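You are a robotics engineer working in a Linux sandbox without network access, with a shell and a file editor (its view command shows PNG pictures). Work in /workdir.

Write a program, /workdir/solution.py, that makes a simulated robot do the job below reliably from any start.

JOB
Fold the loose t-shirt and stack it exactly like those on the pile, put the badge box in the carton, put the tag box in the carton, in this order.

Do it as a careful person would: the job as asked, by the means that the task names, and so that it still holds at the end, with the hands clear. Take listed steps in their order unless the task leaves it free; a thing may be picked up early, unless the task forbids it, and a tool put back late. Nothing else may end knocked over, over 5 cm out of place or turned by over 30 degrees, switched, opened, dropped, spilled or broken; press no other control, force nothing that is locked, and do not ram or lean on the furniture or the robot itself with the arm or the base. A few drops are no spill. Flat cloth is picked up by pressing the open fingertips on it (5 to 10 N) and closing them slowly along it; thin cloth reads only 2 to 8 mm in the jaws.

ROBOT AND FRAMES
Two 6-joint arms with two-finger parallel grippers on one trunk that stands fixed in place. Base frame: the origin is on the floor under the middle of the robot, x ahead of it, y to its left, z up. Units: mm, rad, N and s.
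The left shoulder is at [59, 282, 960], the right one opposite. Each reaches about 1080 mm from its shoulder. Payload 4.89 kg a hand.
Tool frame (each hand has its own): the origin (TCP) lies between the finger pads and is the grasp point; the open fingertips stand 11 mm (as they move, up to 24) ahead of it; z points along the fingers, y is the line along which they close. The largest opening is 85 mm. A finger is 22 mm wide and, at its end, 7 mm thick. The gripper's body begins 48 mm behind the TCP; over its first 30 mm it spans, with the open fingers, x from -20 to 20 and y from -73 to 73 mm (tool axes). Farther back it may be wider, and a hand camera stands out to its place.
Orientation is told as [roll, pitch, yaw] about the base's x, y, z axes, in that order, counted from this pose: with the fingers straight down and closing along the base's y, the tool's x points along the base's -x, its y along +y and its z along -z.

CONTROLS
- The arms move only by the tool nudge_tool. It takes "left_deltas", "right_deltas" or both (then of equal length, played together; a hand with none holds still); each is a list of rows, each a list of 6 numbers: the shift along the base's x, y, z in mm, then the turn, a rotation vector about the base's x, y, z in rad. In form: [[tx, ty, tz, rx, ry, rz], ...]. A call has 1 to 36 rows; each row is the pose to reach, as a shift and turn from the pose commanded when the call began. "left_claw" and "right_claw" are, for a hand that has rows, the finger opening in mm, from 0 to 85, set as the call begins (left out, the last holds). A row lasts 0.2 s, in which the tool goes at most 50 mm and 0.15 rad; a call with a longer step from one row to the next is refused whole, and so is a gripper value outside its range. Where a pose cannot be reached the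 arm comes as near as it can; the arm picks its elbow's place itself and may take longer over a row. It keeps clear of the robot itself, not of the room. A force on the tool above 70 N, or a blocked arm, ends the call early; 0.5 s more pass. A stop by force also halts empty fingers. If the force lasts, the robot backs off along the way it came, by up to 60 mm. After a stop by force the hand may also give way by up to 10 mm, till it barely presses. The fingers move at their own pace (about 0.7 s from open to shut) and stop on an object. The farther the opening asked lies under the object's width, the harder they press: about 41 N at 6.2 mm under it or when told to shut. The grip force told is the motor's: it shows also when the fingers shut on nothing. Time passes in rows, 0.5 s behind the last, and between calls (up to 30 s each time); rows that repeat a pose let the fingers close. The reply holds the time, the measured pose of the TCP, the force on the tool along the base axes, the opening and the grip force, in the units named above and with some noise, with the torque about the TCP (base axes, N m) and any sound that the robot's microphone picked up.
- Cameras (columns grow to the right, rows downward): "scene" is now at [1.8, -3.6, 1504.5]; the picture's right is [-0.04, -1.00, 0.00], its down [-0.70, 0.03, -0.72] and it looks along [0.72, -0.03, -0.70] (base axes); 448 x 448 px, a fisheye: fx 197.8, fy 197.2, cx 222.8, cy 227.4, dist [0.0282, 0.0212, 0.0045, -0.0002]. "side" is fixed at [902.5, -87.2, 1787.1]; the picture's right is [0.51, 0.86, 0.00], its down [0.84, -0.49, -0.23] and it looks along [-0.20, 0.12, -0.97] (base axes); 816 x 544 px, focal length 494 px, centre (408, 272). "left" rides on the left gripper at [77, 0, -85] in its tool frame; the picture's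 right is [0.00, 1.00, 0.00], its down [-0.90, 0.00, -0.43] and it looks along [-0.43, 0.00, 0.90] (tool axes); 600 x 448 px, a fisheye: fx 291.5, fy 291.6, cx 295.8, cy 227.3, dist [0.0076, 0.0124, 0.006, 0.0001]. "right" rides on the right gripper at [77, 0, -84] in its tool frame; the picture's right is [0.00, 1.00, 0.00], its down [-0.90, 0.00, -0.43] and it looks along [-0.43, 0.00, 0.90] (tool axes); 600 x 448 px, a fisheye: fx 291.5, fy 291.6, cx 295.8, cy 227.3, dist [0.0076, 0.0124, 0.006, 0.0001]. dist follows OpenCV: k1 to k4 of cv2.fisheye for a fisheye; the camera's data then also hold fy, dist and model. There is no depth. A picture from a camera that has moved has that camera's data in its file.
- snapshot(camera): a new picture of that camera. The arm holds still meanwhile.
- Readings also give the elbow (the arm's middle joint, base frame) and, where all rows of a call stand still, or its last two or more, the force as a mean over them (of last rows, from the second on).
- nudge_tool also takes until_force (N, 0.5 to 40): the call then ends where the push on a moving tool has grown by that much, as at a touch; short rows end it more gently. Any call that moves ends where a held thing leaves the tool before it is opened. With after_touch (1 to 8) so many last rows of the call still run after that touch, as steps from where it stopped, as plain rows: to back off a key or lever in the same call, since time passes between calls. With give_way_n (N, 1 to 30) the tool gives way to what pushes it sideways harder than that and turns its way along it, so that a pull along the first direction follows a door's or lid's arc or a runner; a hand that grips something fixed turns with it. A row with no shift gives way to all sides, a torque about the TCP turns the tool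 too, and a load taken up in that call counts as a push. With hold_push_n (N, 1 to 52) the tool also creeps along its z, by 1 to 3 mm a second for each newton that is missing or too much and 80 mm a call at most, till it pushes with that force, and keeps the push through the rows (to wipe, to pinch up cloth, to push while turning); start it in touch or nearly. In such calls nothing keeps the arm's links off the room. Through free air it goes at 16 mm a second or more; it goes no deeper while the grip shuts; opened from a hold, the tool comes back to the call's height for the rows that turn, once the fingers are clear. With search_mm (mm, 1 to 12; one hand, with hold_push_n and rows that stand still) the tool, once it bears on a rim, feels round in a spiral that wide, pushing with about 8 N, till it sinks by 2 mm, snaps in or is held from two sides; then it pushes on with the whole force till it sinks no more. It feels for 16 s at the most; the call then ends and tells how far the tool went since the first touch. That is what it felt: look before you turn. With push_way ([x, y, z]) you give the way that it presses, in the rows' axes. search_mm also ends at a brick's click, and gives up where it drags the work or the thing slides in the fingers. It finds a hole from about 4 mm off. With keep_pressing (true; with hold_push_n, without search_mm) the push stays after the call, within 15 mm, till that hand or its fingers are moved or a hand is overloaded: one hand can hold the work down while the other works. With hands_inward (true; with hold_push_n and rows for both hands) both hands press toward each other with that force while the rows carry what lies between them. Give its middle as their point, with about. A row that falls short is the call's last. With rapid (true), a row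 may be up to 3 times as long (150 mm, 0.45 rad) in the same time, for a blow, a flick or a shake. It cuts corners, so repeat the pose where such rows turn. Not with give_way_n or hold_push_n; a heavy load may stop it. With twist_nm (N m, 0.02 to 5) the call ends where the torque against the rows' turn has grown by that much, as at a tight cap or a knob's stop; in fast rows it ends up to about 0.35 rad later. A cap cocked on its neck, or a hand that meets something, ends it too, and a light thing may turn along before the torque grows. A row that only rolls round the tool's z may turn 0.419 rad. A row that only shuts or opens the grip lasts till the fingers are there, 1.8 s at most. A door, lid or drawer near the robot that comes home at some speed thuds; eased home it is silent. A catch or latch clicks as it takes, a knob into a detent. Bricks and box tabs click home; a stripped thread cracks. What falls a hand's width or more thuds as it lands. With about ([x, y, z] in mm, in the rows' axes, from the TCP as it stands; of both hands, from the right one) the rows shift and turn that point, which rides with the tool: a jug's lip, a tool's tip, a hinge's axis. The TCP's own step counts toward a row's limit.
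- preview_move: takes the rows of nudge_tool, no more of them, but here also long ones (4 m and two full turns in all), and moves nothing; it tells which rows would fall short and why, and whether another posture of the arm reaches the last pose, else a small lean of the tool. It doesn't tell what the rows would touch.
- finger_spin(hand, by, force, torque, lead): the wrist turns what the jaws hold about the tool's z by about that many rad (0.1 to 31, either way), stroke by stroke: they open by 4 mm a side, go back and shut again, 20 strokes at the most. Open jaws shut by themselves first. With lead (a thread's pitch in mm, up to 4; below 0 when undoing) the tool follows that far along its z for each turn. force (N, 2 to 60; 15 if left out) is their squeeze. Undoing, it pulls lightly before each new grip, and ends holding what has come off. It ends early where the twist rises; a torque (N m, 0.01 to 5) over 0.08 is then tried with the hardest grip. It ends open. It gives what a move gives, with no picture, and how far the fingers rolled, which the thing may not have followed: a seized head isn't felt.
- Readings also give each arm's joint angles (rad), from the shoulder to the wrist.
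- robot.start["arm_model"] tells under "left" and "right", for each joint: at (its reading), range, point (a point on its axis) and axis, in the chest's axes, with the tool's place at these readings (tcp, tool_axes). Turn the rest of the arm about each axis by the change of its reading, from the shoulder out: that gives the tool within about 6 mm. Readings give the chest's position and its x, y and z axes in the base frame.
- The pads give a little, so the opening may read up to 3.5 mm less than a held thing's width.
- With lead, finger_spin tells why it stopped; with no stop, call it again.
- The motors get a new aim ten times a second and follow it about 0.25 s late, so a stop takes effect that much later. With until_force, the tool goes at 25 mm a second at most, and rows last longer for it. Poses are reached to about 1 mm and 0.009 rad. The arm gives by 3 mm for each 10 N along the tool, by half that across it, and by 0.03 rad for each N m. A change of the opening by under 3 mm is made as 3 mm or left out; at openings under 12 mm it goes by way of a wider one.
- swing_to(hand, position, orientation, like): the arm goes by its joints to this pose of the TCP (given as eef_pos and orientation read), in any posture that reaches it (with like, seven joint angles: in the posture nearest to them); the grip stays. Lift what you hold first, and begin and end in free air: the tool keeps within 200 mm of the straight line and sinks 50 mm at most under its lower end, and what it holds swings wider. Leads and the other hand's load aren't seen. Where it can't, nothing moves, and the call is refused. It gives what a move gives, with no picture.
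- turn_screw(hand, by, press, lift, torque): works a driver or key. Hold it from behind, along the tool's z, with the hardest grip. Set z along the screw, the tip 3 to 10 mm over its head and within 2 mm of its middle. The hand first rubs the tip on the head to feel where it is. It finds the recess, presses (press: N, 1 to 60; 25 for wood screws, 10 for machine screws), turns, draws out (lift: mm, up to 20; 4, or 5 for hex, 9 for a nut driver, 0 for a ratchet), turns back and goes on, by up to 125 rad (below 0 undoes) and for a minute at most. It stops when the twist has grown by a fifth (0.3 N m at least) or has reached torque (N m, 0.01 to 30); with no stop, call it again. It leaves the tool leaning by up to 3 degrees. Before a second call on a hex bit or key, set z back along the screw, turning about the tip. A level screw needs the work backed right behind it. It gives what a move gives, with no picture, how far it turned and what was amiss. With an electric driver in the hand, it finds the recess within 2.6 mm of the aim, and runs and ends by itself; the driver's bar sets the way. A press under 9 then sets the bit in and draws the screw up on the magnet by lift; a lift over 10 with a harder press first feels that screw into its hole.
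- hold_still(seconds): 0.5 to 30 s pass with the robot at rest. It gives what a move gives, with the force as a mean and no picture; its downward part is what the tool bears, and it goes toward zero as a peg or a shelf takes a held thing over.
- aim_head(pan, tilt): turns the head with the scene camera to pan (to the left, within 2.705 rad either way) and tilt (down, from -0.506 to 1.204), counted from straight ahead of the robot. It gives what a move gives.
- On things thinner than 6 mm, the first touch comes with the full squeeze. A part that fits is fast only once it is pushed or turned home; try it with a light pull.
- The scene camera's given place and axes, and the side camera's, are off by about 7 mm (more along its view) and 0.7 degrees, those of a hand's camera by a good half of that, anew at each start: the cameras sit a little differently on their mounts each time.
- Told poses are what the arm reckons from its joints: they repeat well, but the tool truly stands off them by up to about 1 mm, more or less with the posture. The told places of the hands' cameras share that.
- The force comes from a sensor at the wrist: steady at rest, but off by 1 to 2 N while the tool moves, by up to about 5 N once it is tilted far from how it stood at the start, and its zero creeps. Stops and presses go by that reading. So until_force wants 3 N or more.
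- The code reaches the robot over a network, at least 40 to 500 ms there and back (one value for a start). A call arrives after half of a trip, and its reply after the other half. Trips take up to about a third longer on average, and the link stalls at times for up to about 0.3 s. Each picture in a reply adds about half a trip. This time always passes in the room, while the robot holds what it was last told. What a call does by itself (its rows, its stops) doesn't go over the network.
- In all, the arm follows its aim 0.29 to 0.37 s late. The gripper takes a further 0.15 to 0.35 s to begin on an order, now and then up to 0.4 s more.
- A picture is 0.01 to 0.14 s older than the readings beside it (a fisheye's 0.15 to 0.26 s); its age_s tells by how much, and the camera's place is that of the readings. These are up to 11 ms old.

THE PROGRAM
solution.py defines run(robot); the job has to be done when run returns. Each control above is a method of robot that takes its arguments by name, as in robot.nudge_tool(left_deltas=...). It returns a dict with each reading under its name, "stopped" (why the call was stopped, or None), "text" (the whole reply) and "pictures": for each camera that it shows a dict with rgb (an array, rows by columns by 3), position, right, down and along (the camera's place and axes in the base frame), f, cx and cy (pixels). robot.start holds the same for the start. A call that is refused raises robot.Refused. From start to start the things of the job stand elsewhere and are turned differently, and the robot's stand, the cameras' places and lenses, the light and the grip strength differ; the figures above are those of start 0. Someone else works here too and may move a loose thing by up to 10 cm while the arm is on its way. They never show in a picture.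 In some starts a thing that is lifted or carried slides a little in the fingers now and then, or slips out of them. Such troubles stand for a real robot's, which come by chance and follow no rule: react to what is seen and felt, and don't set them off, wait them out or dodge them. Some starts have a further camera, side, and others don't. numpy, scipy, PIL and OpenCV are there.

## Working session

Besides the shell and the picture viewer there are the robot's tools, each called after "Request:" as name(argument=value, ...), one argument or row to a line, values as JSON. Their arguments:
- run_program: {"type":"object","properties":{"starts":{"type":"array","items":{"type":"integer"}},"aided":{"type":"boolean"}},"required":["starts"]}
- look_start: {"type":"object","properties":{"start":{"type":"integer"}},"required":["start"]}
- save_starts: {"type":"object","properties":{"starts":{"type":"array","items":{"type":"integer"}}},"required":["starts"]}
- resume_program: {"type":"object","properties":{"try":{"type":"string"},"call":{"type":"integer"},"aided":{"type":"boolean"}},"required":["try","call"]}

Start 0 reads:
time_s: 0.0
left_eef_pos: [620.1, 280.0, 1059.3]
left_orientation: [0.0, 0.0, 0.0]
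left_contact_force: [0.0, 0.0, 0.0]
left_ft_torque: [0.0, 0.0, 0.0]
left_opening: 85.1
left_gripper_force: 0.0
left_joint angles: [0.01, 0.182, 0.0, 1.585, 1.768, 1.571, 0.01]
left_elbow: [137.1, 412.1, 1377.8]
right_eef_pos: [538.3, -157.3, 1023.6]
right_orientation: [-0.002, 0.0, -0.002]
right_contact_force: [0.0, 0.0, 0.0]
right_ft_torque: [0.0, 0.0, 0.0]
right_opening: 85.1
right_gripper_force: 0.1
right_joint angles: [0.255, 0.129, 0.0, 1.742, 1.871, 1.573, 0.257]
right_elbow: [111.1, -399.0, 1381.0]
chest position: [0.2, 0.1, 960.0]
chest axes: [[1.0, -0.0004, 0.0], [0.0004, 1.0, 0.0], [0.0, 0.0, 1.0]]
head pan, tilt: [-0.04, 0.771]
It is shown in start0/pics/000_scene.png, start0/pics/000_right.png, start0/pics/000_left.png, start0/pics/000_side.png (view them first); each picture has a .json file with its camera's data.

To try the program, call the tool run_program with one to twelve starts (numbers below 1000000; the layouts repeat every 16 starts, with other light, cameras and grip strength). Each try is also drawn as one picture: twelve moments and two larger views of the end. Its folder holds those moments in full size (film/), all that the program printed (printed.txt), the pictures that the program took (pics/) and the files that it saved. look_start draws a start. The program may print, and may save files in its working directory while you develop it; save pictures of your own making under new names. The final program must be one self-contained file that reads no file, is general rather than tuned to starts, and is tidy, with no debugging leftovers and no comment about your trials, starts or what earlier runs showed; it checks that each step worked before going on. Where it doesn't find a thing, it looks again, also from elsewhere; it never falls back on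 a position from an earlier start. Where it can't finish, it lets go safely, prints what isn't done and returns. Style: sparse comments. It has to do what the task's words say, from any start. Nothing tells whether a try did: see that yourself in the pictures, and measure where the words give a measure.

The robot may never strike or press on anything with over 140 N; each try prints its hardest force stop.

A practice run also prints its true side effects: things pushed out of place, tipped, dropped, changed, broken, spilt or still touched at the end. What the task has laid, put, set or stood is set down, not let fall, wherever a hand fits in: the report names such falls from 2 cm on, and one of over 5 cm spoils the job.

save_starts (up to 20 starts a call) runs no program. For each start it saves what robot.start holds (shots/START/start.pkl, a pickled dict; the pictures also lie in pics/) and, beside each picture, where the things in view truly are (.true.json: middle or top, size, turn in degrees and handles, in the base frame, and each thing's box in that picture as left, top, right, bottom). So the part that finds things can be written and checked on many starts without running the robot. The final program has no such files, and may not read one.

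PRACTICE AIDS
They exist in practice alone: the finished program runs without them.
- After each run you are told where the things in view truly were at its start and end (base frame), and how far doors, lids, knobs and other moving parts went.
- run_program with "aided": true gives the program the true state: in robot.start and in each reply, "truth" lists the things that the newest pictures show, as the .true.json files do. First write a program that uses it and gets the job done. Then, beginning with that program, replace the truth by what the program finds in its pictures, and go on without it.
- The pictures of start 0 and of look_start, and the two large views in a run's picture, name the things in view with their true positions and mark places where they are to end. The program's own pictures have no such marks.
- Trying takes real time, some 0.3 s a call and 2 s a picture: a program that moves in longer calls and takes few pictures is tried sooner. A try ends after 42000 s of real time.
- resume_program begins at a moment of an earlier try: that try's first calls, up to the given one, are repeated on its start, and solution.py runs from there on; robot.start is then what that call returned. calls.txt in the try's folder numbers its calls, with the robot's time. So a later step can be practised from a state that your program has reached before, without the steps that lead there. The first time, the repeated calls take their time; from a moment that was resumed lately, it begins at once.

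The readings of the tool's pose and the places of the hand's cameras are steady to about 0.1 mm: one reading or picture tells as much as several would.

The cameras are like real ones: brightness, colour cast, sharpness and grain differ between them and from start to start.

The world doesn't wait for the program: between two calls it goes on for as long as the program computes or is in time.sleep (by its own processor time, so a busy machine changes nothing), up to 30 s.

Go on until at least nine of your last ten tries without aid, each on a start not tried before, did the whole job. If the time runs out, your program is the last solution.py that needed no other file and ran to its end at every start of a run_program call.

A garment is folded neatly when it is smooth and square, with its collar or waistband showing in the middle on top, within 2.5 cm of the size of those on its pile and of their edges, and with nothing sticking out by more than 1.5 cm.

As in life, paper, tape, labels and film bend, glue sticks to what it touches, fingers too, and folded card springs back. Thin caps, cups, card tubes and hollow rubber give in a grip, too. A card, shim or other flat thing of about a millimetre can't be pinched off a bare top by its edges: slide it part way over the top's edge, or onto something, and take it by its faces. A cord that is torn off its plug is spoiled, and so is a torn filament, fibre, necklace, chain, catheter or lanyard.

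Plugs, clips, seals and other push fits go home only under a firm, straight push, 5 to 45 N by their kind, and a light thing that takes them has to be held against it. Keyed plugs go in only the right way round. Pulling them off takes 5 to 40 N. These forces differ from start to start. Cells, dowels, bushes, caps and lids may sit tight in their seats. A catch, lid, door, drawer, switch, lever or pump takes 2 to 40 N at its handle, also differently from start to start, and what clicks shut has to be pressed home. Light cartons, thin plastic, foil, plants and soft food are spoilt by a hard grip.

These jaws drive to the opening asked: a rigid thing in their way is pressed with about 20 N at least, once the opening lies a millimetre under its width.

```bash
cd /workdir; ls -laR . | head -50; cat start0/pics/*.json; nproc; free -g; python3 -c "import cv2, numpy, scipy; print(cv2.__version__, numpy.__version__, scipy.__version__)"; pip list 2>/dev/null
```

```text
.:
total 16
drwxr-xr-x  4 agent agent 4096 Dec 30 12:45 .
drwxr-xr-x 22 root  root  4096 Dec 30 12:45 ..
drwxr-xr-x  2 agent agent 4096 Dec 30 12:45 pics
drwxr-xr-x  3 agent agent 4096 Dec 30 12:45 start0

./pics:
total 8
drwxr-xr-x 2 agent agent 4096 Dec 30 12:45 .
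drwxr-xr-x 4 agent agent 4096 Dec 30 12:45 ..

./start0:
total 12
drwxr-xr-x 3 agent agent 4096 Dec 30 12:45 .
drwxr-xr-x 4 agent agent 4096 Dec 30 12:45 ..
drwxr-xr-x 2 agent agent 4096 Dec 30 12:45 pics

./start0/pics:
total 1520
drwxr-xr-x 2 agent agent   4096 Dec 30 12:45 .
drwxr-xr-x 3 agent agent   4096 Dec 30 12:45 ..
-rw-r--r-- 1 agent agent    266 Jan  1  1970 000_left.json
-rw-r--r-- 1 agent agent 332774 Jan  1  1970 000_left.png
-rw-r--r-- 1 agent agent    270 Jan  1  1970 000_right.json
-rw-r--r-- 1 agent agent 349915 Jan  1  1970 000_right.png
-rw-r--r-- 1 agent agent    269 Jan  1  1970 000_scene.json
-rw-r--r-- 1 agent agent 260232 Jan  1  1970 000_scene.png
-rw-r--r-- 1 agent agent    195 Jan  1  1970 000_side.json
-rw-r--r-- 1 agent agent 580284 Jan  1  1970 000_side.png
{"position": [544.2, 279.0, 1144.3], "right": [-0.001, 1.0, -0.0002], "down": [0.9027, 0.001, 0.4305], "along": [0.4305, 0.0002, -0.9027], "f": 291.5, "cx": 295.8, "cy": 227.3, "fy": 291.6, "dist": [0.0076, 0.0124, 0.006, 0.0001], "model": "fisheye", "age_s": 0.216}{"position": [460.9, -157.6, 1108.6], "right": [0.0014, 1.0, -0.0023], "down": [0.9022, -0.0003, 0.4314], "along": [0.4314, -0.0027, -0.9022], "f": 291.5, "cx": 295.8, "cy": 227.3, "fy": 291.6, "dist": [0.0076, 0.0124, 0.006, 0.0001], "model": "fisheye", "age_s": 0.199}{"position": [1.8, -3.6, 1504.5], "right": [-0.0409, -0.9992, 0.0], "down": [-0.6962, 0.0285, -0.7172], "along": [0.7166, -0.0294, -0.6968], "f": 197.8, "cx": 222.8, "cy": 227.4, "fy": 197.2, "dist": [0.0282, 0.0212, 0.0045, -0.0002], "model": "fisheye", "age_s": 0.25}{"position": [902.5, -87.2, 1787.1], "right": [0.5062, 0.8624, 0.0], "down": [0.8392, -0.4926, -0.2305], "along": [-0.1988, 0.1167, -0.9731], "f": 493.8, "cx": 408.0, "cy": 272.0, "age_s": 0.097}2
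               total        used        free      shared  buff/cache   available
Mem:               3           0           3           0           0           3
Swap:              0           0           0
4.12.0 2.3.5 1.16.1
```

View /workdir/start0/pics/000_scene.png

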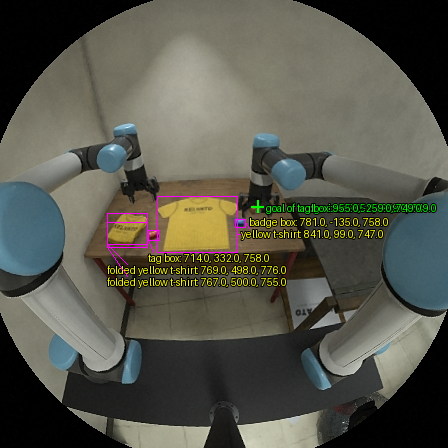

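View /workdir/start0/pics/000_side.png

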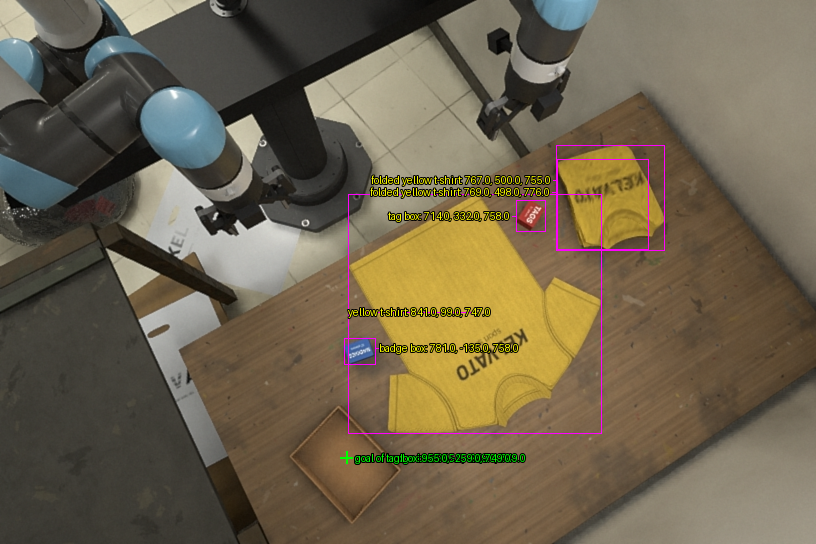

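View /workdir/start0/pics/000_left.png

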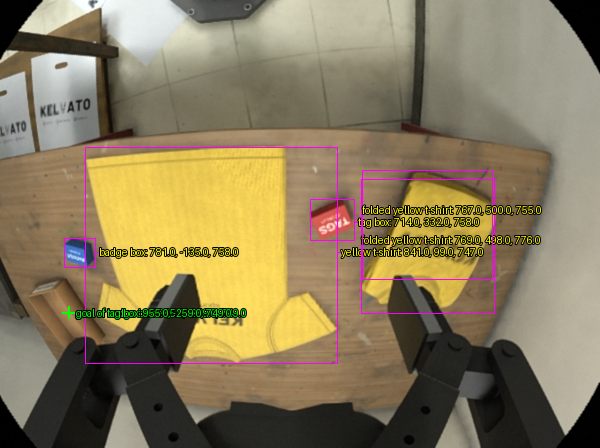

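View /workdir/start0/pics/000_right.png

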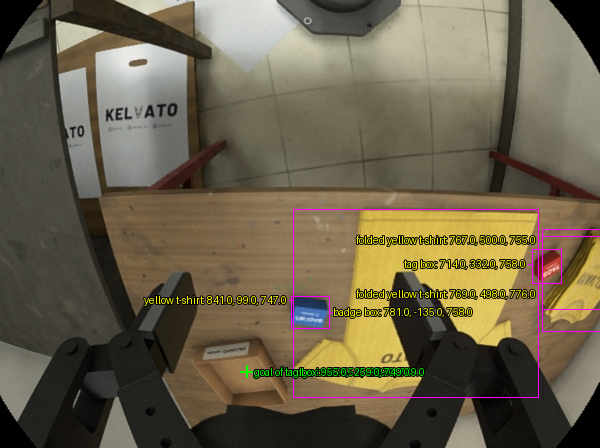

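Request:
save_starts(
  starts=[0,1,2,3,4,5,6,7,8,9,10,11,12,13,14,15],
)

```text
shots/0: start.pkl, pics/000_scene.true.json, pics/000_right.true.json, pics/000_left.true.json, pics/000_side.true.json
shots/1: start.pkl, pics/000_scene.true.json, pics/000_right.true.json, pics/000_left.true.json, pics/000_side.true.json
shots/2: start.pkl, pics/000_scene.true.json, pics/000_right.true.json, pics/000_left.true.json, pics/000_side.true.json
shots/3: start.pkl, pics/000_scene.true.json, pics/000_right.true.json, pics/000_left.true.json, pics/000_side.true.json
shots/4: start.pkl, pics/000_scene.true.json, pics/000_right.true.json, pics/000_left.true.json, pics/000_side.true.json
shots/5: start.pkl, pics/000_scene.true.json, pics/000_right.true.json, pics/000_left.true.json, pics/000_side.true.json
shots/6: start.pkl, pics/000_scene.true.json, pics/000_right.true.json, pics/000_left.true.json, pics/000_side.true.json
shots/7: start.pkl, pics/000_scene.true.json, pics/000_right.true.json, pics/000_left.true.json, pics/000_side.true.json
shots/8: start.pkl, pics/000_scene.true.json, pics/000_right.true.json, pics/000_left.true.json, pics/000_side.true.json
shots/9: start.pkl, pics/000_scene.true.json, pics/000_right.true.json, pics/000_left.true.json, pics/000_side.true.json
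shots/10: start.pkl, pics/000_scene.true.json, pics/000_right.true.json, pics/000_left.true.json, pics/000_side.true.json
shots/11: start.pkl, pics/000_scene.true.json, pics/000_right.true.json, pics/000_left.true.json, pics/000_side.true.json
shots/12: start.pkl, pics/000_scene.true.json, pics/000_right.true.json, pics/000_left.true.json, pics/000_side.true.json
shots/13: start.pkl, pics/000_scene.true.json, pics/000_right.true.json, pics/000_left.true.json, pics/000_side.true.json
shots/14: start.pkl, pics/000_scene.true.json, pics/000_right.true.json, pics/000_left.true.json, pics/000_side.true.json
shots/15: start.pkl, pics/000_scene.true.json, pics/000_right.true.json, pics/000_left.true.json, pics/000_side.true.json
```

```bash
cd /workdir; ls -R shots/0; cat shots/0/pics/000_side.true.json; echo; python3 -c "
import pickle
s=pickle.load(open('shots/0/start.pkl','rb'))
for k,v in s.items():
    if k=='pictures':
        for c,p in v.items(): print(c,{a:(b if a!='rgb' else b.shape) for a,b in p.items()})
    else: print(k,':',v)
"
```

```text
shots/0:
pics
start.pkl

shots/0/pics:
000_left.json
000_left.png
000_left.true.json
000_right.json
000_right.png
000_right.true.json
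000_scene.json
000_scene.png
000_scene.true.json
000_side.json
000_side.png
000_side.true.json
{"time_s": 0.0, "things": [{"name": "yellow t-shirt", "centre": [841.0, 99.0, 747.0], "corners": [[610.0, -68.0, 747.0], [956.0, -154.0, 748.0], [956.0, 351.0, 748.0], [610.0, 265.0, 747.0]], "top_z": 753.0, "own_corners": [[610.0, 265.0, 747.0], [610.0, -68.0, 747.0], [956.0, -154.0, 748.0], [956.0, 351.0, 748.0]], "lies_open": 1.0, "neck": [1044.0, 99.0, 747.0], "box": [348, 194, 601, 433]}, {"name": "badge box", "centre": [781.0, -135.0, 758.0], "size": [52.0, 38.0, 26.0], "yaw": -101.0, "tilt": 0, "foot_top_z": [745.0, 771.0], "box": [344, 338, 375, 364]}, {"name": "order carton", "top": [955.0, -259.0, 749.0], "size": [124.0, 164.0], "yaw": -74.0}, {"name": "tag box", "centre": [714.0, 332.0, 758.0], "size": [52.0, 38.0, 26.0], "yaw": -65.0, "tilt": 0, "foot_top_z": [745.0, 771.0], "box": [516, 200, 545, 231]}, {"name": "folded yellow t-shirt", "centre": [769.0, 498.0, 776.0], "size": [189.0, 229.0, 21.0], "yaw": -104.0, "tilt": 0, "foot_top_z": [766.0, 787.0], "box": [556, 145, 664, 250]}, {"name": "folded yellow t-shirt", "centre": [767.0, 500.0, 755.0], "size": [189.0, 229.0, 21.0], "yaw": -107.0, "tilt": 0, "foot_top_z": [743.0, 767.0], "box": [557, 159, 648, 249]}]}
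stopped : None
text : time_s: 0.0
left_eef_pos: [620.1, 280.0, 1059.3]
left_orientation: [0.0, 0.0, 0.0]
left_contact_force: [0.0, 0.0, 0.0]
left_ft_torque: [0.0, 0.0, 0.0]
left_opening: 85.1
left_gripper_force: 0.0
left_joint angles: [0.01, 0.182, 0.0, 1.585, 1.768, 1.571, 0.01]
left_elbow: [137.1, 412.1, 1377.8]
right_eef_pos: [538.3, -157.3, 1023.6]
right_orientation: [-0.002, 0.0, -0.002]
right_contact_force: [0.0, 0.0, 0.0]
right_ft_torque: [0.0, 0.0, 0.0]
right_opening: 85.1
right_gripper_force: 0.1
right_joint angles: [0.255, 0.129, 0.0, 1.742, 1.871, 1.573, 0.257]
right_elbow: [111.1, -399.0, 1381.0]
chest position: [0.2, 0.1, 960.0]
chest axes: [[1.0, -0.0004, 0.0], [0.0004, 1.0, 0.0], [0.0, 0.0, 1.0]]
head pan, tilt: [-0.04, 0.771]
time_s : 0.0
left_eef_pos : [620.1, 280.0, 1059.3]
left_orientation : [0.0, 0.0, 0.0]
left_contact_force : [0.0, 0.0, 0.0]
left_ft_torque : [0.0, 0.0, 0.0]
left_opening : 85.1
left_gripper_force : 0.0
left_joint angles : [0.01, 0.182, 0.0, 1.585, 1.768, 1.571, 0.01]
left_elbow : [137.1, 412.1, 1377.8]
right_eef_pos : [538.3, -157.3, 1023.6]
right_orientation : [-0.002, 0.0, -0.002]
right_contact_force : [0.0, 0.0, 0.0]
right_ft_torque : [0.0, 0.0, 0.0]
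right_opening : 85.1
right_gripper_force : 0.1
right_joint angles : [0.255, 0.129, 0.0, 1.742, 1.871, 1.573, 0.257]
right_elbow : [111.1, -399.0, 1381.0]
chest position : [0.2, 0.1, 960.0]
chest axes : [[1.0, -0.0004, 0.0], [0.0004, 1.0, 0.0], [0.0, 0.0, 1.0]]
head pan, tilt : [-0.04, 0.771]
scene {'position': array([   1.8,   -3.6, 1504.5]), 'right': array([-0.0409, -0.9992,  0.    ]), 'down': array([-0.6962,  0.0285, -0.7172]), 'along': array([ 0.7166, -0.0294, -0.6968]), 'f': 197.8, 'cx': 222.8, 'cy': 227.4, 'fy': 197.2, 'dist': array([ 0.0282,  0.0212,  0.0045, -0.0002]), 'model': 'fisheye', 'age_s': 0.25, 'rgb': (448, 448, 3)}
right {'position': array([ 460.9, -157.6, 1108.6]), 'right': array([ 0.0014,  1.    , -0.0023]), 'down': array([ 9.022e-01, -3.000e-04,  4.314e-01]), 'along': array([ 0.4314, -0.0027, -0.9022]), 'f': 291.5, 'cx': 295.8, 'cy': 227.3, 'fy': 291.6, 'dist': array([0.0076, 0.0124, 0.006 , 0.0001]), 'model': 'fisheye', 'age_s': 0.199, 'rgb': (448, 600, 3)}
left {'position': array([ 544.2,  279. , 1144.3]), 'right': array([-1.e-03,  1.e+00, -2.e-04]), 'down': array([0.9027, 0.001 , 0.4305]), 'along': array([ 4.305e-01,  2.000e-04, -9.027e-01]), 'f': 291.5, 'cx': 295.8, 'cy': 227.3, 'fy': 291.6, 'dist': array([0.0076, 0.0124, 0.006 , 0.0001]), 'model': 'fisheye', 'age_s': 0.216, 'rgb': (448, 600, 3)}
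side {'position': array([ 902.5,  -87.2, 1787.1]), 'right': array([0.5062, 0.8624, 0.    ]), 'down': array([ 0.8392, -0.4926, -0.2305]), 'along': array([-0.1988,  0.1167, -0.9731]), 'f': 493.8, 'cx': 408.0, 'cy': 272.0, 'age_s': 0.097, 'rgb': (544, 816, 3)}
arm_model : {'left': {'at': [0.01012, 0.18239, 0.0, 1.58493, 1.76715, 1.57045, 0.01082], 'range': [[-2.96706, 2.96706], [-1.65806, 1.95477], [0.0, 0.0], [0.03491, 2.86234], [-1.15192, 4.76475], [-2.96706, 2.96706], [-3.05433, 3.05433]], 'point': [[60.0, 420.0, 0.0], [58.6, 282.0, 0.0], [58.6, 282.0, 0.0], [137.0, 412.2, 418.0], [521.4, 408.3, 341.4], [520.1, 281.3, 341.4], [620.1, 280.3, 241.4]], 'axis': [[0.0, 0.0, -1.0], [0.0101, 0.9999, 0.0], [0.0, 0.0, 0.0], [0.0101, 0.9999, 0.0], [-0.0101, -0.9999, 0.0], [0.9999, -0.0101, -0.0002], [0.0002, 0.0003, 1.0]], 'slides': [False, False, False, False, False, False, False], 'tcp': [620.1, 280.3, 99.3], 'tool_axes': [[-1.0, -0.0007, 0.0002], [-0.0007, 1.0, -0.0003], [-0.0002, -0.0003, -1.0]]}, 'right': {'at': [0.25552, 0.12881, 0.0, 1.74166, 1.87064, 1.57307, 0.25726], 'range': [[-2.96706, 2.96706], [-1.65806, 1.95477], [0.0, 0.0], [0.03491, 2.86234], [-1.15192, 4.76475], [-2.96706, 2.96706], [-3.05433, 3.05433]], 'point': [[60.0, -420.0, 0.0], [25.1, -286.5, 0.0], [25.1, -286.5, 0.0], [111.1, -399.4, 421.5], [473.4, -304.7, 305.7], [441.3, -181.9, 305.7], [538.1, -156.8, 205.7]], 'axis': [[0.0, 0.0, 1.0], [-0.2528, 0.9675, 0.0], [0.0, 0.0, 0.0], [-0.2528, 0.9675, 0.0], [0.2528, -0.9675, 0.0], [-0.9675, -0.2528, -0.0001], [0.0007, -0.0022, -1.0]], 'slides': [False, False, False, False, False, False, False], 'tcp': [538.2, -157.1, 63.7], 'tool_axes': [[-1.0, 0.0016, -0.0007], [0.0016, 1.0, -0.0022], [0.0007, -0.0022, -1.0]]}}
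```

```bash
cd /workdir; cat > summ.py <<'E'
import pickle, json, glob, sys
import numpy as np
for i in map(int,sys.argv[1:]):
    s=pickle.load(open(f'shots/{i}/start.pkl','rb'))
    th={}
    for f in glob.glob(f'shots/{i}/pics/*.true.json'):
        for t in json.load(open(f))['things']:
            key=t['name']+str(t.get('centre',t.get('top')))
            th[key]=t
    print('==',i,list(s['pictures']),s['left_eef_pos'],s['right_eef_pos'],s['head pan, tilt'],s['chest position'])
    for k,t in sorted(th.items()):
        print('   ',{a:b for a,b in t.items() if a not in('box','corners','tilt')})
E
python3 summ.py $(seq 0 15)
```

```text
== 0 ['scene', 'right', 'left', 'side'] [620.1, 280.0, 1059.3] [538.3, -157.3, 1023.6] [-0.04, 0.771] [0.2, 0.1, 960.0]
    {'name': 'badge box', 'centre': [781.0, -135.0, 758.0], 'size': [52.0, 38.0, 26.0], 'yaw': -101.0, 'foot_top_z': [745.0, 771.0]}
    {'name': 'folded yellow t-shirt', 'centre': [767.0, 500.0, 755.0], 'size': [189.0, 229.0, 21.0], 'yaw': -107.0, 'foot_top_z': [743.0, 767.0]}
    {'name': 'folded yellow t-shirt', 'centre': [769.0, 498.0, 776.0], 'size': [189.0, 229.0, 21.0], 'yaw': -104.0, 'foot_top_z': [766.0, 787.0]}
    {'name': 'order carton', 'top': [955.0, -259.0, 749.0], 'size': [124.0, 164.0], 'yaw': -74.0}
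    {'name': 'tag box', 'centre': [714.0, 332.0, 758.0], 'size': [52.0, 38.0, 26.0], 'yaw': -65.0, 'foot_top_z': [745.0, 771.0]}
    {'name': 'yellow t-shirt', 'centre': [841.0, 99.0, 747.0], 'top_z': 753.0, 'own_corners': [[610.0, 265.0, 747.0], [610.0, -68.0, 747.0], [956.0, -154.0, 748.0], [956.0, 351.0, 748.0]], 'lies_open': 1.0, 'neck': [1044.0, 99.0, 747.0]}
== 1 ['scene', 'right', 'left', 'side'] [663.2, 255.7, 1070.8] [552.1, -219.9, 1052.9] [-0.309, 0.826] [0.0, 0.1, 960.1]
    {'name': 'badge box', 'centre': [713.0, -109.0, 758.0], 'size': [52.0, 38.0, 26.0], 'yaw': -100.0, 'foot_top_z': [745.0, 771.0]}
    {'name': 'order carton', 'top': [953.0, -320.0, 749.0], 'size': [124.0, 164.0], 'yaw': -97.0}
    {'name': 'tag box', 'centre': [694.0, 301.0, 758.0], 'size': [52.0, 38.0, 26.0], 'yaw': -111.0, 'foot_top_z': [745.0, 771.0]}
    {'name': 'yellow t-shirt', 'centre': [841.0, 99.0, 747.0], 'top_z': 753.0, 'own_corners': [[610.0, 265.0, 747.0], [610.0, -68.0, 747.0], [956.0, -154.0, 748.0], [956.0, 351.0, 748.0]], 'lies_open': 1.0, 'neck': [1044.0, 99.0, 747.0]}
== 2 ['scene', 'right', 'left', 'side'] [680.7, 331.8, 988.1] [503.0, -247.9, 1075.2] [0.028, 0.738] [-0.1, 0.2, 960.0]
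    {'name': 'badge box', 'centre': [679.0, -129.0, 758.0], 'size': [52.0, 38.0, 26.0], 'yaw': -78.0, 'foot_top_z': [745.0, 771.0]}
    {'name': 'folded yellow t-shirt', 'centre': [963.0, 518.0, 755.0], 'size': [189.0, 229.0, 21.0], 'yaw': -91.0, 'foot_top_z': [743.0, 767.0]}
    {'name': 'folded yellow t-shirt', 'centre': [964.0, 514.0, 776.0], 'size': [189.0, 229.0, 21.0], 'yaw': -88.0, 'foot_top_z': [766.0, 787.0]}
    {'name': 'order carton', 'top': [959.0, -283.0, 749.0], 'size': [124.0, 164.0], 'yaw': -119.0}
    {'name': 'tag box', 'centre': [778.0, 381.0, 758.0], 'size': [52.0, 38.0, 26.0], 'yaw': -79.0, 'foot_top_z': [745.0, 771.0]}
    {'name': 'yellow t-shirt', 'centre': [841.0, 99.0, 747.0], 'top_z': 753.0, 'own_corners': [[610.0, 265.0, 747.0], [610.0, -68.0, 747.0], [956.0, -154.0, 748.0], [956.0, 351.0, 748.0]], 'lies_open': 1.0, 'neck': [1044.0, 99.0, 747.0]}
== 3 ['scene', 'right', 'left', 'side'] [690.6, 224.2, 985.7] [570.3, -252.7, 992.8] [0.0, 0.857] [0.2, -0.1, 960.0]
    {'name': 'badge box', 'centre': [742.0, -192.0, 758.0], 'size': [52.0, 38.0, 26.0], 'yaw': -100.0, 'foot_top_z': [745.0, 771.0]}
    {'name': 'carton', 'centre': [882.0, -335.0, 767.0], 'size': [130.0, 170.0, 45.0], 'yaw': -119.0, 'foot_top_z': [745.0, 790.0]}
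    {'name': 'folded yellow t-shirt', 'centre': [880.0, 536.0, 755.0], 'size': [189.0, 229.0, 21.0], 'yaw': -109.0, 'foot_top_z': [743.0, 767.0]}
    {'name': 'folded yellow t-shirt', 'centre': [881.0, 532.0, 776.0], 'size': [189.0, 229.0, 21.0], 'yaw': -106.0, 'foot_top_z': [766.0, 787.0]}
    {'name': 'order carton', 'top': [882.0, -335.0, 749.0], 'size': [124.0, 164.0], 'yaw': -119.0}
    {'name': 'tag box', 'centre': [669.0, 331.0, 758.0], 'size': [52.0, 38.0, 26.0], 'yaw': -75.0, 'foot_top_z': [745.0, 771.0]}
    {'name': 'yellow t-shirt', 'centre': [841.0, 99.0, 747.0], 'top_z': 753.0, 'own_corners': [[610.0, 265.0, 747.0], [610.0, -68.0, 747.0], [956.0, -154.0, 748.0], [956.0, 351.0, 748.0]], 'lies_open': 1.0, 'neck': [1044.0, 99.0, 747.0]}
== 4 ['scene', 'right', 'left', 'side'] [580.5, 254.4, 1038.9] [529.7, -275.2, 1061.3] [-0.009, 0.963] [-0.1, -0.0, 960.0]
    {'name': 'badge box', 'centre': [725.0, -143.0, 758.0], 'size': [52.0, 38.0, 26.0], 'yaw': -99.0, 'foot_top_z': [745.0, 771.0]}
    {'name': 'folded yellow t-shirt', 'centre': [772.0, 519.0, 755.0], 'size': [189.0, 229.0, 21.0], 'yaw': -103.0, 'foot_top_z': [743.0, 767.0]}
    {'name': 'folded yellow t-shirt', 'centre': [774.0, 520.0, 776.0], 'size': [189.0, 229.0, 21.0], 'yaw': -101.0, 'foot_top_z': [766.0, 787.0]}
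    {'name': 'order carton', 'top': [892.0, -336.0, 749.0], 'size': [124.0, 164.0], 'yaw': -60.0}
    {'name': 'tag box', 'centre': [824.0, 316.0, 758.0], 'size': [52.0, 38.0, 26.0], 'yaw': -97.0, 'foot_top_z': [745.0, 771.0]}
    {'name': 'yellow t-shirt', 'centre': [841.0, 99.0, 747.0], 'top_z': 753.0, 'own_corners': [[610.0, 265.0, 747.0], [610.0, -68.0, 747.0], [956.0, -154.0, 748.0], [956.0, 351.0, 748.0]], 'lies_open': 1.0, 'neck': [1044.0, 99.0, 747.0]}
== 5 ['scene', 'right', 'left', 'side'] [654.5, 220.2, 1072.0] [514.8, -221.1, 1060.8] [-0.051, 0.745] [0.0, -0.0, 960.0]
    {'name': 'badge box', 'centre': [807.0, -151.0, 758.0], 'size': [52.0, 38.0, 26.0], 'yaw': -84.0, 'foot_top_z': [745.0, 771.0]}
    {'name': 'folded yellow t-shirt', 'centre': [768.0, 510.0, 755.0], 'size': [189.0, 229.0, 21.0], 'yaw': -72.0, 'foot_top_z': [743.0, 767.0]}
    {'name': 'folded yellow t-shirt', 'centre': [770.0, 505.0, 776.0], 'size': [189.0, 229.0, 21.0], 'yaw': -69.0, 'foot_top_z': [766.0, 787.0]}
    {'name': 'order carton', 'top': [954.0, -313.0, 749.0], 'size': [124.0, 164.0], 'yaw': -110.0}
    {'name': 'tag box', 'centre': [722.0, 304.0, 758.0], 'size': [52.0, 38.0, 26.0], 'yaw': -60.0, 'foot_top_z': [745.0, 771.0]}
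    {'name': 'yellow t-shirt', 'centre': [841.0, 99.0, 747.0], 'top_z': 753.0, 'own_corners': [[610.0, 265.0, 747.0], [610.0, -68.0, 747.0], [956.0, -154.0, 748.0], [956.0, 351.0, 748.0]], 'lies_open': 1.0, 'neck': [1044.0, 99.0, 747.0]}
== 6 ['scene', 'right', 'left', 'side'] [698.1, 365.7, 1044.9] [602.1, -291.4, 1079.7] [0.365, 0.564] [-0.0, 0.0, 960.0]
    {'name': 'badge box', 'centre': [801.0, -201.0, 758.0], 'size': [52.0, 38.0, 26.0], 'yaw': -69.0, 'foot_top_z': [745.0, 771.0]}
    {'name': 'folded yellow t-shirt', 'centre': [800.0, 522.0, 776.0], 'size': [189.0, 229.0, 21.0], 'yaw': -87.0, 'foot_top_z': [766.0, 787.0]}
    {'name': 'folded yellow t-shirt', 'centre': [800.0, 527.0, 755.0], 'size': [189.0, 229.0, 21.0], 'yaw': -89.0, 'foot_top_z': [743.0, 767.0]}
    {'name': 'order carton', 'top': [965.0, -288.0, 749.0], 'size': [124.0, 164.0], 'yaw': -54.0}
    {'name': 'tag box', 'centre': [846.0, 347.0, 758.0], 'size': [52.0, 38.0, 26.0], 'yaw': -110.0, 'foot_top_z': [745.0, 771.0]}
    {'name': 'yellow t-shirt', 'centre': [841.0, 99.0, 747.0], 'top_z': 753.0, 'own_corners': [[610.0, 265.0, 747.0], [610.0, -68.0, 747.0], [956.0, -154.0, 748.0], [956.0, 351.0, 748.0]], 'lies_open': 1.0, 'neck': [1044.0, 99.0, 747.0]}
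== 7 ['scene', 'right', 'left', 'side'] [576.7, 231.3, 1074.7] [585.9, -288.5, 1045.0] [-0.059, 0.777] [0.0, -0.0, 959.9]
    {'name': 'badge box', 'centre': [767.0, -171.0, 758.0], 'size': [52.0, 38.0, 26.0], 'yaw': -82.0, 'foot_top_z': [745.0, 771.0]}
    {'name': 'carton', 'centre': [851.0, -327.0, 767.0], 'size': [130.0, 170.0, 45.0], 'yaw': -87.0, 'foot_top_z': [745.0, 790.0]}
    {'name': 'order carton', 'top': [851.0, -327.0, 749.0], 'size': [124.0, 164.0], 'yaw': -87.0}
    {'name': 'tag box', 'centre': [780.0, 321.0, 758.0], 'size': [52.0, 38.0, 26.0], 'yaw': -92.0, 'foot_top_z': [745.0, 771.0]}
    {'name': 'yellow t-shirt', 'centre': [841.0, 99.0, 747.0], 'top_z': 753.0, 'own_corners': [[610.0, 266.0, 747.0], [610.0, -67.0, 747.0], [956.0, -153.0, 748.0], [956.0, 351.0, 748.0]], 'lies_open': 1.0, 'neck': [1044.0, 99.0, 747.0]}
== 8 ['scene', 'right', 'left', 'side'] [721.3, 357.1, 993.2] [564.5, -308.1, 1016.6] [-0.019, 0.757] [0.1, 0.0, 960.0]
    {'name': 'badge box', 'centre': [857.0, -179.0, 758.0], 'size': [52.0, 38.0, 26.0], 'yaw': -94.0, 'foot_top_z': [745.0, 771.0]}
    {'name': 'carton', 'centre': [913.0, -331.0, 767.0], 'size': [130.0, 170.0, 45.0], 'yaw': -85.0, 'foot_top_z': [745.0, 790.0]}
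    {'name': 'folded yellow t-shirt', 'centre': [970.0, 490.0, 755.0], 'size': [189.0, 229.0, 21.0], 'yaw': -114.0, 'foot_top_z': [743.0, 767.0]}
    {'name': 'folded yellow t-shirt', 'centre': [971.0, 482.0, 776.0], 'size': [189.0, 229.0, 21.0], 'yaw': -111.0, 'foot_top_z': [766.0, 787.0]}
    {'name': 'order carton', 'top': [913.0, -331.0, 749.0], 'size': [124.0, 164.0], 'yaw': -85.0}
    {'name': 'tag box', 'centre': [747.0, 312.0, 758.0], 'size': [52.0, 38.0, 26.0], 'yaw': -125.0, 'foot_top_z': [745.0, 771.0]}
    {'name': 'yellow t-shirt', 'centre': [841.0, 99.0, 747.0], 'top_z': 753.0, 'own_corners': [[610.0, 266.0, 747.0], [610.0, -67.0, 747.0], [956.0, -153.0, 748.0], [956.0, 351.0, 748.0]], 'lies_open': 1.0, 'neck': [1044.0, 99.0, 747.0]}
== 9 ['scene', 'right', 'left', 'side'] [518.7, 212.3, 980.2] [670.7, -340.6, 1003.7] [0.143, 0.787] [0.0, 0.1, 959.9]
    {'name': 'badge box', 'centre': [773.0, -164.0, 758.0], 'size': [52.0, 38.0, 26.0], 'yaw': -74.0, 'foot_top_z': [745.0, 771.0]}
    {'name': 'carton', 'centre': [961.0, -299.0, 767.0], 'size': [130.0, 170.0, 45.0], 'yaw': -88.0, 'foot_top_z': [745.0, 790.0]}
    {'name': 'order carton', 'top': [961.0, -299.0, 749.0], 'size': [124.0, 164.0], 'yaw': -88.0}
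    {'name': 'tag box', 'centre': [755.0, 325.0, 758.0], 'size': [52.0, 38.0, 26.0], 'yaw': -89.0, 'foot_top_z': [745.0, 771.0]}
    {'name': 'yellow t-shirt', 'centre': [841.0, 99.0, 747.0], 'top_z': 753.0, 'own_corners': [[610.0, 265.0, 747.0], [610.0, -68.0, 747.0], [956.0, -154.0, 748.0], [956.0, 351.0, 748.0]], 'lies_open': 1.0, 'neck': [1044.0, 99.0, 747.0]}
== 10 ['scene', 'right', 'left', 'side'] [622.9, 337.0, 1001.7] [702.7, -347.3, 988.7] [-0.182, 0.997] [-0.0, -0.0, 959.7]
    {'name': 'badge box', 'centre': [853.0, -163.0, 758.0], 'size': [52.0, 38.0, 26.0], 'yaw': -106.0, 'foot_top_z': [745.0, 771.0]}
    {'name': 'carton', 'centre': [958.0, -293.0, 767.0], 'size': [130.0, 170.0, 45.0], 'yaw': -92.0, 'foot_top_z': [745.0, 790.0]}
    {'name': 'folded yellow t-shirt', 'centre': [885.0, 525.0, 755.0], 'size': [189.0, 229.0, 21.0], 'yaw': -101.0, 'foot_top_z': [743.0, 767.0]}
    {'name': 'folded yellow t-shirt', 'centre': [887.0, 528.0, 776.0], 'size': [189.0, 229.0, 21.0], 'yaw': -98.0, 'foot_top_z': [766.0, 787.0]}
    {'name': 'order carton', 'top': [958.0, -293.0, 749.0], 'size': [124.0, 164.0], 'yaw': -92.0}
    {'name': 'tag box', 'centre': [736.0, 347.0, 758.0], 'size': [52.0, 38.0, 26.0], 'yaw': -58.0, 'foot_top_z': [745.0, 771.0]}
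    {'name': 'yellow t-shirt', 'centre': [841.0, 99.0, 747.0], 'top_z': 753.0, 'own_corners': [[610.0, 265.0, 747.0], [610.0, -68.0, 747.0], [956.0, -154.0, 748.0], [956.0, 351.0, 748.0]], 'lies_open': 1.0, 'neck': [1044.0, 99.0, 747.0]}
== 11 ['scene', 'right', 'left', 'side'] [667.0, 280.7, 1032.2] [608.8, -216.4, 989.5] [0.442, 0.407] [-0.0, 0.0, 960.0]
    {'name': 'badge box', 'centre': [761.0, -112.0, 758.0], 'size': [52.0, 38.0, 26.0], 'yaw': -86.0, 'foot_top_z': [745.0, 771.0]}
    {'name': 'carton', 'centre': [946.0, -258.0, 767.0], 'size': [130.0, 170.0, 45.0], 'yaw': -93.0, 'foot_top_z': [745.0, 790.0]}
    {'name': 'folded yellow t-shirt', 'centre': [816.0, 511.0, 776.0], 'size': [189.0, 229.0, 21.0], 'yaw': -85.0, 'foot_top_z': [766.0, 787.0]}
    {'name': 'folded yellow t-shirt', 'centre': [816.0, 517.0, 755.0], 'size': [189.0, 229.0, 21.0], 'yaw': -88.0, 'foot_top_z': [743.0, 767.0]}
    {'name': 'order carton', 'top': [946.0, -258.0, 749.0], 'size': [124.0, 164.0], 'yaw': -93.0}
    {'name': 'tag box', 'centre': [710.0, 345.0, 758.0], 'size': [52.0, 38.0, 26.0], 'yaw': -109.0, 'foot_top_z': [745.0, 771.0]}
    {'name': 'yellow t-shirt', 'centre': [841.0, 99.0, 747.0], 'top_z': 753.0, 'own_corners': [[610.0, 265.0, 747.0], [610.0, -68.0, 747.0], [956.0, -154.0, 748.0], [956.0, 351.0, 748.0]], 'lies_open': 1.0, 'neck': [1044.0, 99.0, 747.0]}
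== 12 ['scene', 'right', 'left', 'side'] [573.9, 232.0, 1022.2] [682.2, -254.9, 1021.0] [-0.117, 0.761] [-0.1, 0.1, 959.9]
    {'name': 'badge box', 'centre': [842.0, -166.0, 758.0], 'size': [52.0, 38.0, 26.0], 'yaw': -102.0, 'foot_top_z': [745.0, 771.0]}
    {'name': 'carton', 'centre': [894.0, -322.0, 767.0], 'size': [130.0, 170.0, 45.0], 'yaw': -96.0, 'foot_top_z': [745.0, 790.0]}
    {'name': 'order carton', 'top': [894.0, -322.0, 749.0], 'size': [124.0, 164.0], 'yaw': -96.0}
    {'name': 'tag box', 'centre': [695.0, 350.0, 758.0], 'size': [52.0, 38.0, 26.0], 'yaw': -66.0, 'foot_top_z': [745.0, 771.0]}
    {'name': 'yellow t-shirt', 'centre': [841.0, 99.0, 747.0], 'top_z': 753.0, 'own_corners': [[610.0, 265.0, 747.0], [610.0, -68.0, 747.0], [956.0, -154.0, 748.0], [956.0, 351.0, 748.0]], 'lies_open': 1.0, 'neck': [1044.0, 99.0, 747.0]}
== 13 ['scene', 'right', 'left', 'side'] [385.1, 618.2, 992.9] [545.1, -246.4, 1023.2] [-0.138, 0.668] [0.1, -0.1, 960.0]
    {'name': 'badge box', 'centre': [823.0, -151.0, 758.0], 'size': [52.0, 38.0, 26.0], 'yaw': -59.0, 'foot_top_z': [745.0, 771.0]}
    {'name': 'carton', 'centre': [875.0, -328.0, 767.0], 'size': [130.0, 170.0, 45.0], 'yaw': -104.0, 'foot_top_z': [745.0, 790.0]}
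    {'name': 'order carton', 'top': [875.0, -328.0, 749.0], 'size': [124.0, 164.0], 'yaw': -104.0}
    {'name': 'tag box', 'centre': [744.0, 316.0, 758.0], 'size': [52.0, 38.0, 26.0], 'yaw': -100.0, 'foot_top_z': [745.0, 771.0]}
    {'name': 'yellow t-shirt', 'centre': [841.0, 99.0, 747.0], 'top_z': 753.0, 'own_corners': [[610.0, 265.0, 747.0], [610.0, -68.0, 747.0], [956.0, -154.0, 748.0], [956.0, 351.0, 748.0]], 'lies_open': 1.0, 'neck': [1044.0, 99.0, 747.0]}
== 14 ['scene', 'right', 'left', 'side'] [526.8, 191.0, 1033.6] [631.8, -283.0, 995.7] [-0.019, 0.759] [-0.2, -0.1, 960.1]
    {'name': 'badge box', 'centre': [734.0, -141.0, 758.0], 'size': [52.0, 38.0, 26.0], 'yaw': -113.0, 'foot_top_z': [745.0, 771.0]}
    {'name': 'carton', 'centre': [958.0, -259.0, 767.0], 'size': [130.0, 170.0, 45.0], 'yaw': -108.0, 'foot_top_z': [745.0, 790.0]}
    {'name': 'order carton', 'top': [958.0, -259.0, 749.0], 'size': [124.0, 164.0], 'yaw': -108.0}
    {'name': 'tag box', 'centre': [761.0, 343.0, 758.0], 'size': [52.0, 38.0, 26.0], 'yaw': -99.0, 'foot_top_z': [745.0, 771.0]}
    {'name': 'yellow t-shirt', 'centre': [841.0, 99.0, 747.0], 'top_z': 753.0, 'own_corners': [[610.0, 265.0, 747.0], [610.0, -68.0, 747.0], [956.0, -154.0, 748.0], [956.0, 351.0, 748.0]], 'lies_open': 1.0, 'neck': [1044.0, 99.0, 747.0]}
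== 15 ['scene', 'right', 'left', 'side'] [623.3, 209.8, 1038.9] [528.7, -186.3, 990.3] [0.093, 0.796] [-0.2, -0.3, 960.0]
    {'name': 'badge box', 'centre': [850.0, -162.0, 758.0], 'size': [52.0, 38.0, 26.0], 'yaw': -92.0, 'foot_top_z': [745.0, 771.0]}
    {'name': 'carton', 'centre': [871.0, -343.0, 767.0], 'size': [130.0, 170.0, 45.0], 'yaw': -75.0, 'foot_top_z': [745.0, 790.0]}
    {'name': 'order carton', 'top': [871.0, -343.0, 749.0], 'size': [124.0, 164.0], 'yaw': -75.0}
    {'name': 'tag box', 'centre': [682.0, 312.0, 758.0], 'size': [52.0, 38.0, 26.0], 'yaw': -71.0, 'foot_top_z': [745.0, 771.0]}
    {'name': 'yellow t-shirt', 'centre': [841.0, 99.0, 747.0], 'top_z': 753.0, 'own_corners': [[610.0, 265.0, 747.0], [610.0, -68.0, 747.0], [956.0, -154.0, 748.0], [956.0, 351.0, 748.0]], 'lies_open': 1.0, 'neck': [1044.0, 99.0, 747.0]}
```

```bash
cd /workdir; python3 -c "
import pickle,numpy as np,cv2
ims=[]
for i in range(16):
    s=pickle.load(open(f'shots/{i}/start.pkl','rb'))
    im=s['pictures']['scene']['rgb'][120:320,74:374]
    im=cv2.resize(im,None,fx=1.6,fy=1.6,interpolation=cv2.INTER_CUBIC)
    cv2.putText(im,str(i),(5,20),0,0.7,(255,0,0),2)
    ims.append(im)
M=np.vstack([np.hstack(ims[r*4:r*4+4]) for r in range(4)])
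cv2.imwrite('/tmp/m.png',M[:,:,::-1])
"
```

```text
(no output)
```

View /tmp/m.png

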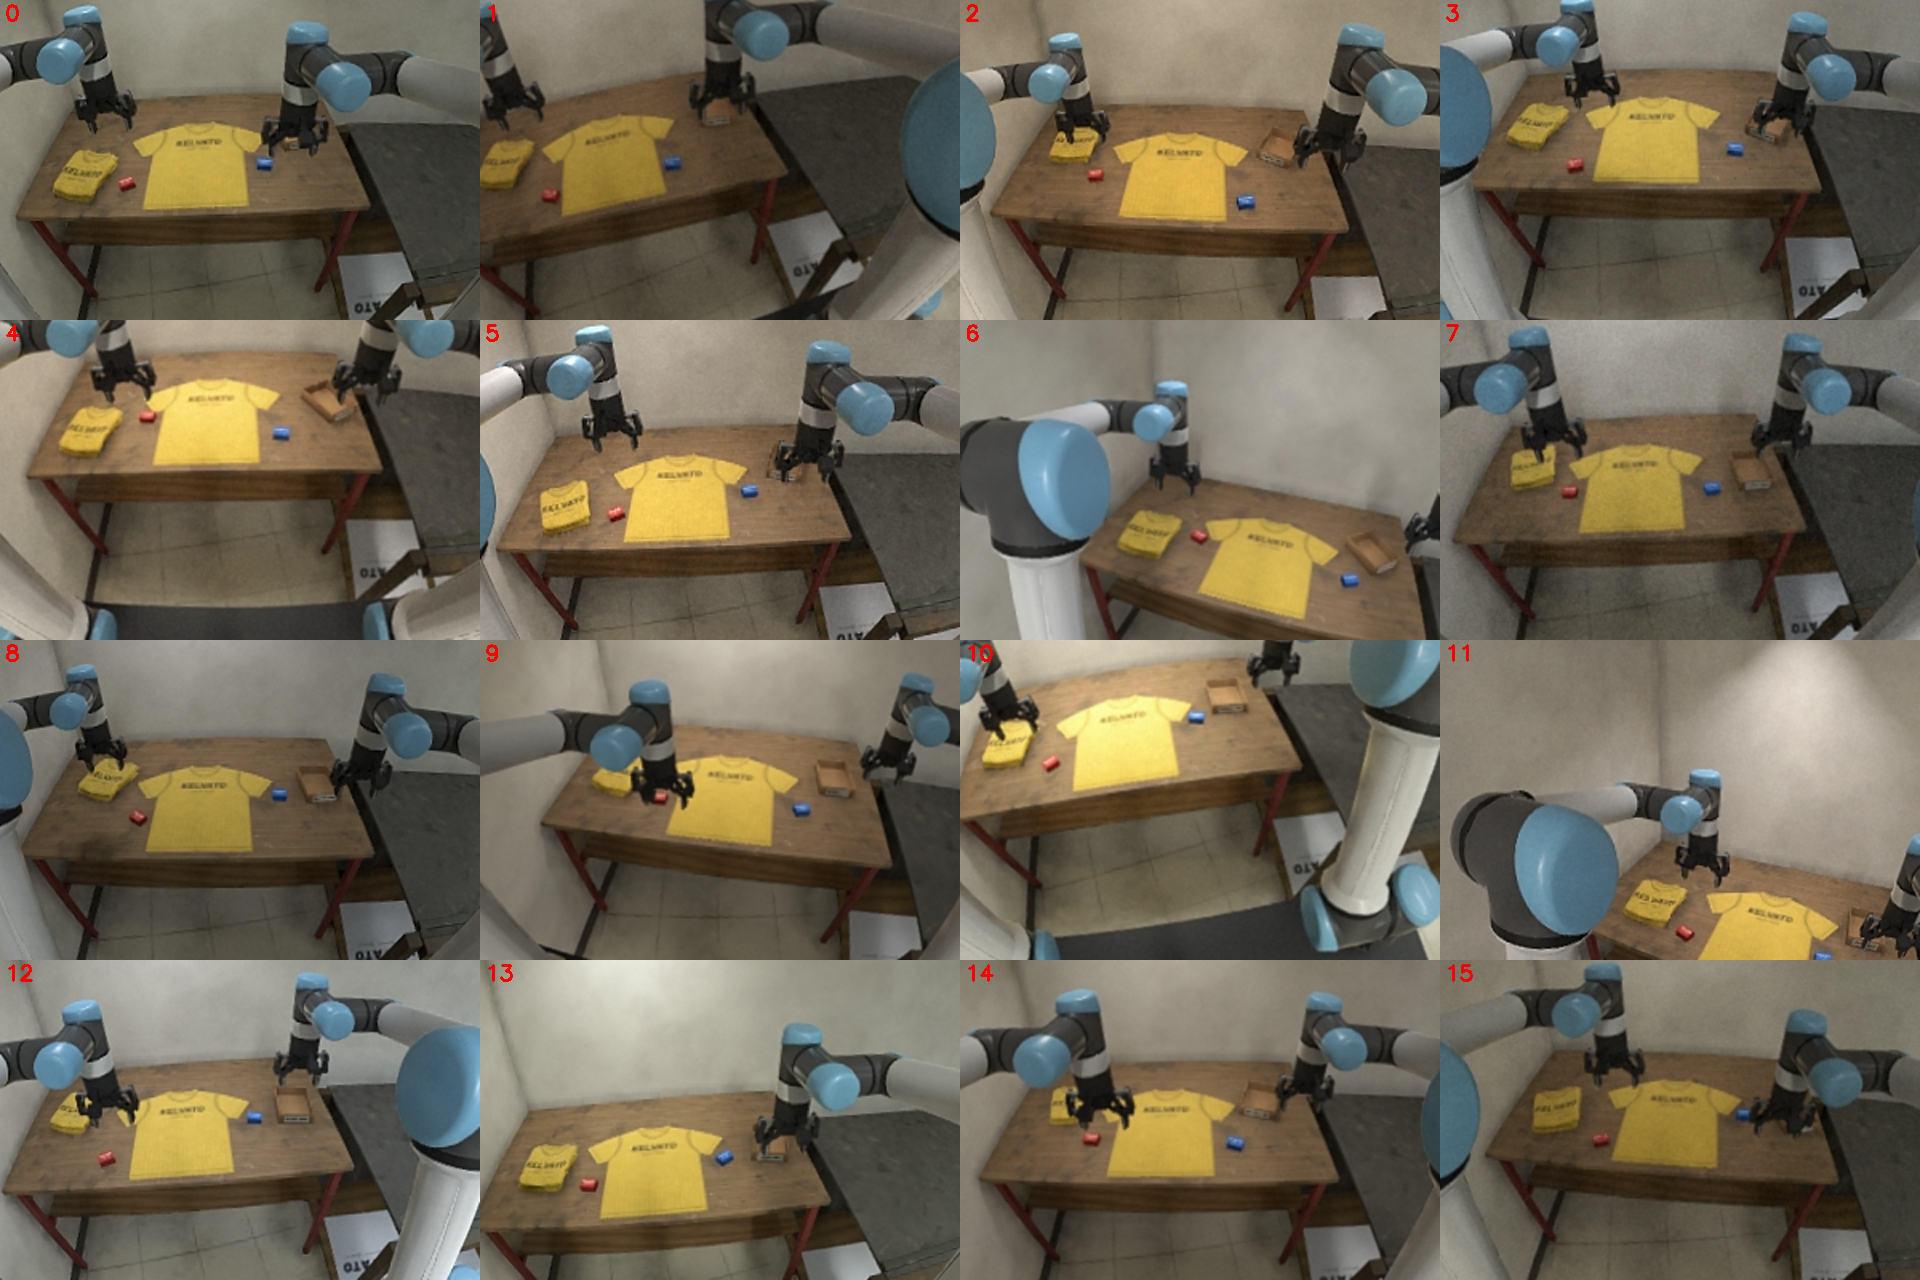

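```bash
cd /workdir; cat > vis.py <<'E'
import numpy as np, cv2, json, pickle
def project(pic, P):
    P=np.asarray(P,float)
    d=P-np.asarray(pic['position'],float)
    x=d@np.asarray(pic['right']); y=d@np.asarray(pic['down']); z=d@np.asarray(pic['along'])
    fx=pic['f']; fy=pic.get('fy',fx)
    if pic.get('model')=='fisheye':
        r=np.hypot(x,y)+1e-9; th=np.arctan2(r,z); k=pic['dist']
        td=th*(1+k[0]*th**2+k[1]*th**4+k[2]*th**6+k[3]*th**8)
        return np.stack([pic['cx']+fx*td*x/r, pic['cy']+fy*td*y/r],-1)
    return np.stack([pic['cx']+fx*x/z, pic['cy']+fy*y/z],-1)
def ortho(pic,z,x0=560,x1=1160,y0=-480,y1=700,s=1.0):
    xs=np.arange(x1,x0,-1/s); ys=np.arange(y1,y0,-1/s)
    X,Y=np.meshgrid(xs,ys,indexing='ij')
    uv=project(pic,np.stack([X,Y,np.full_like(X,z)],-1)).astype(np.float32)
    return cv2.remap(pic['rgb'],uv[...,0],uv[...,1],cv2.INTER_CUBIC)
def grid(im,x1,y1,s,step=50):
    im=im.copy(); h,w=im.shape[:2]
    for x in range(int(x1//step*step),int(x1-h/s),-step):
        r=int((x1-x)*s); cv2.line(im,(0,r),(12,r),(0,255,255),1); cv2.putText(im,str(x),(14,r+4),0,0.4,(0,255,255),1)
        for y in range(int(y1//step*step),int(y1-w/s),-step):
            cv2.circle(im,(int((y1-y)*s),r),1,(0,0,255),-1)
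    for y in range(int(y1//step*step),int(y1-w/s),-step):
        c=int((y1-y)*s); cv2.line(im,(c,0),(c,12),(0,255,255),1); cv2.putText(im,str(y),(c-12,24),0,0.4,(0,255,255),1)
    return im
def load(png):
    p=json.load(open(png[:-4]+'.json')); p['rgb']=cv2.imread(png)[:,:,::-1].copy(); return p
def save(f,im): cv2.imwrite(f,im[:,:,::-1])
E
python3 -c "
from vis import *
s=pickle.load(open('shots/0/start.pkl','rb'))
save('/tmp/a.png',grid(ortho(s['pictures']['side'],747,s=1.5),1160,700,1.5))
ims=[]
for i in range(16):
    s=pickle.load(open(f'shots/{i}/start.pkl','rb'))
    im=cv2.resize(s['pictures']['side']['rgb'],None,fx=.6,fy=.6,interpolation=cv2.INTER_AREA); ims.append(cv2.resize(im,(490,326)))
save('/tmp/m.png',np.vstack([np.hstack(ims[r*4:r*4+4]) for r in range(4)]))
"
```

```text
(no output)
```

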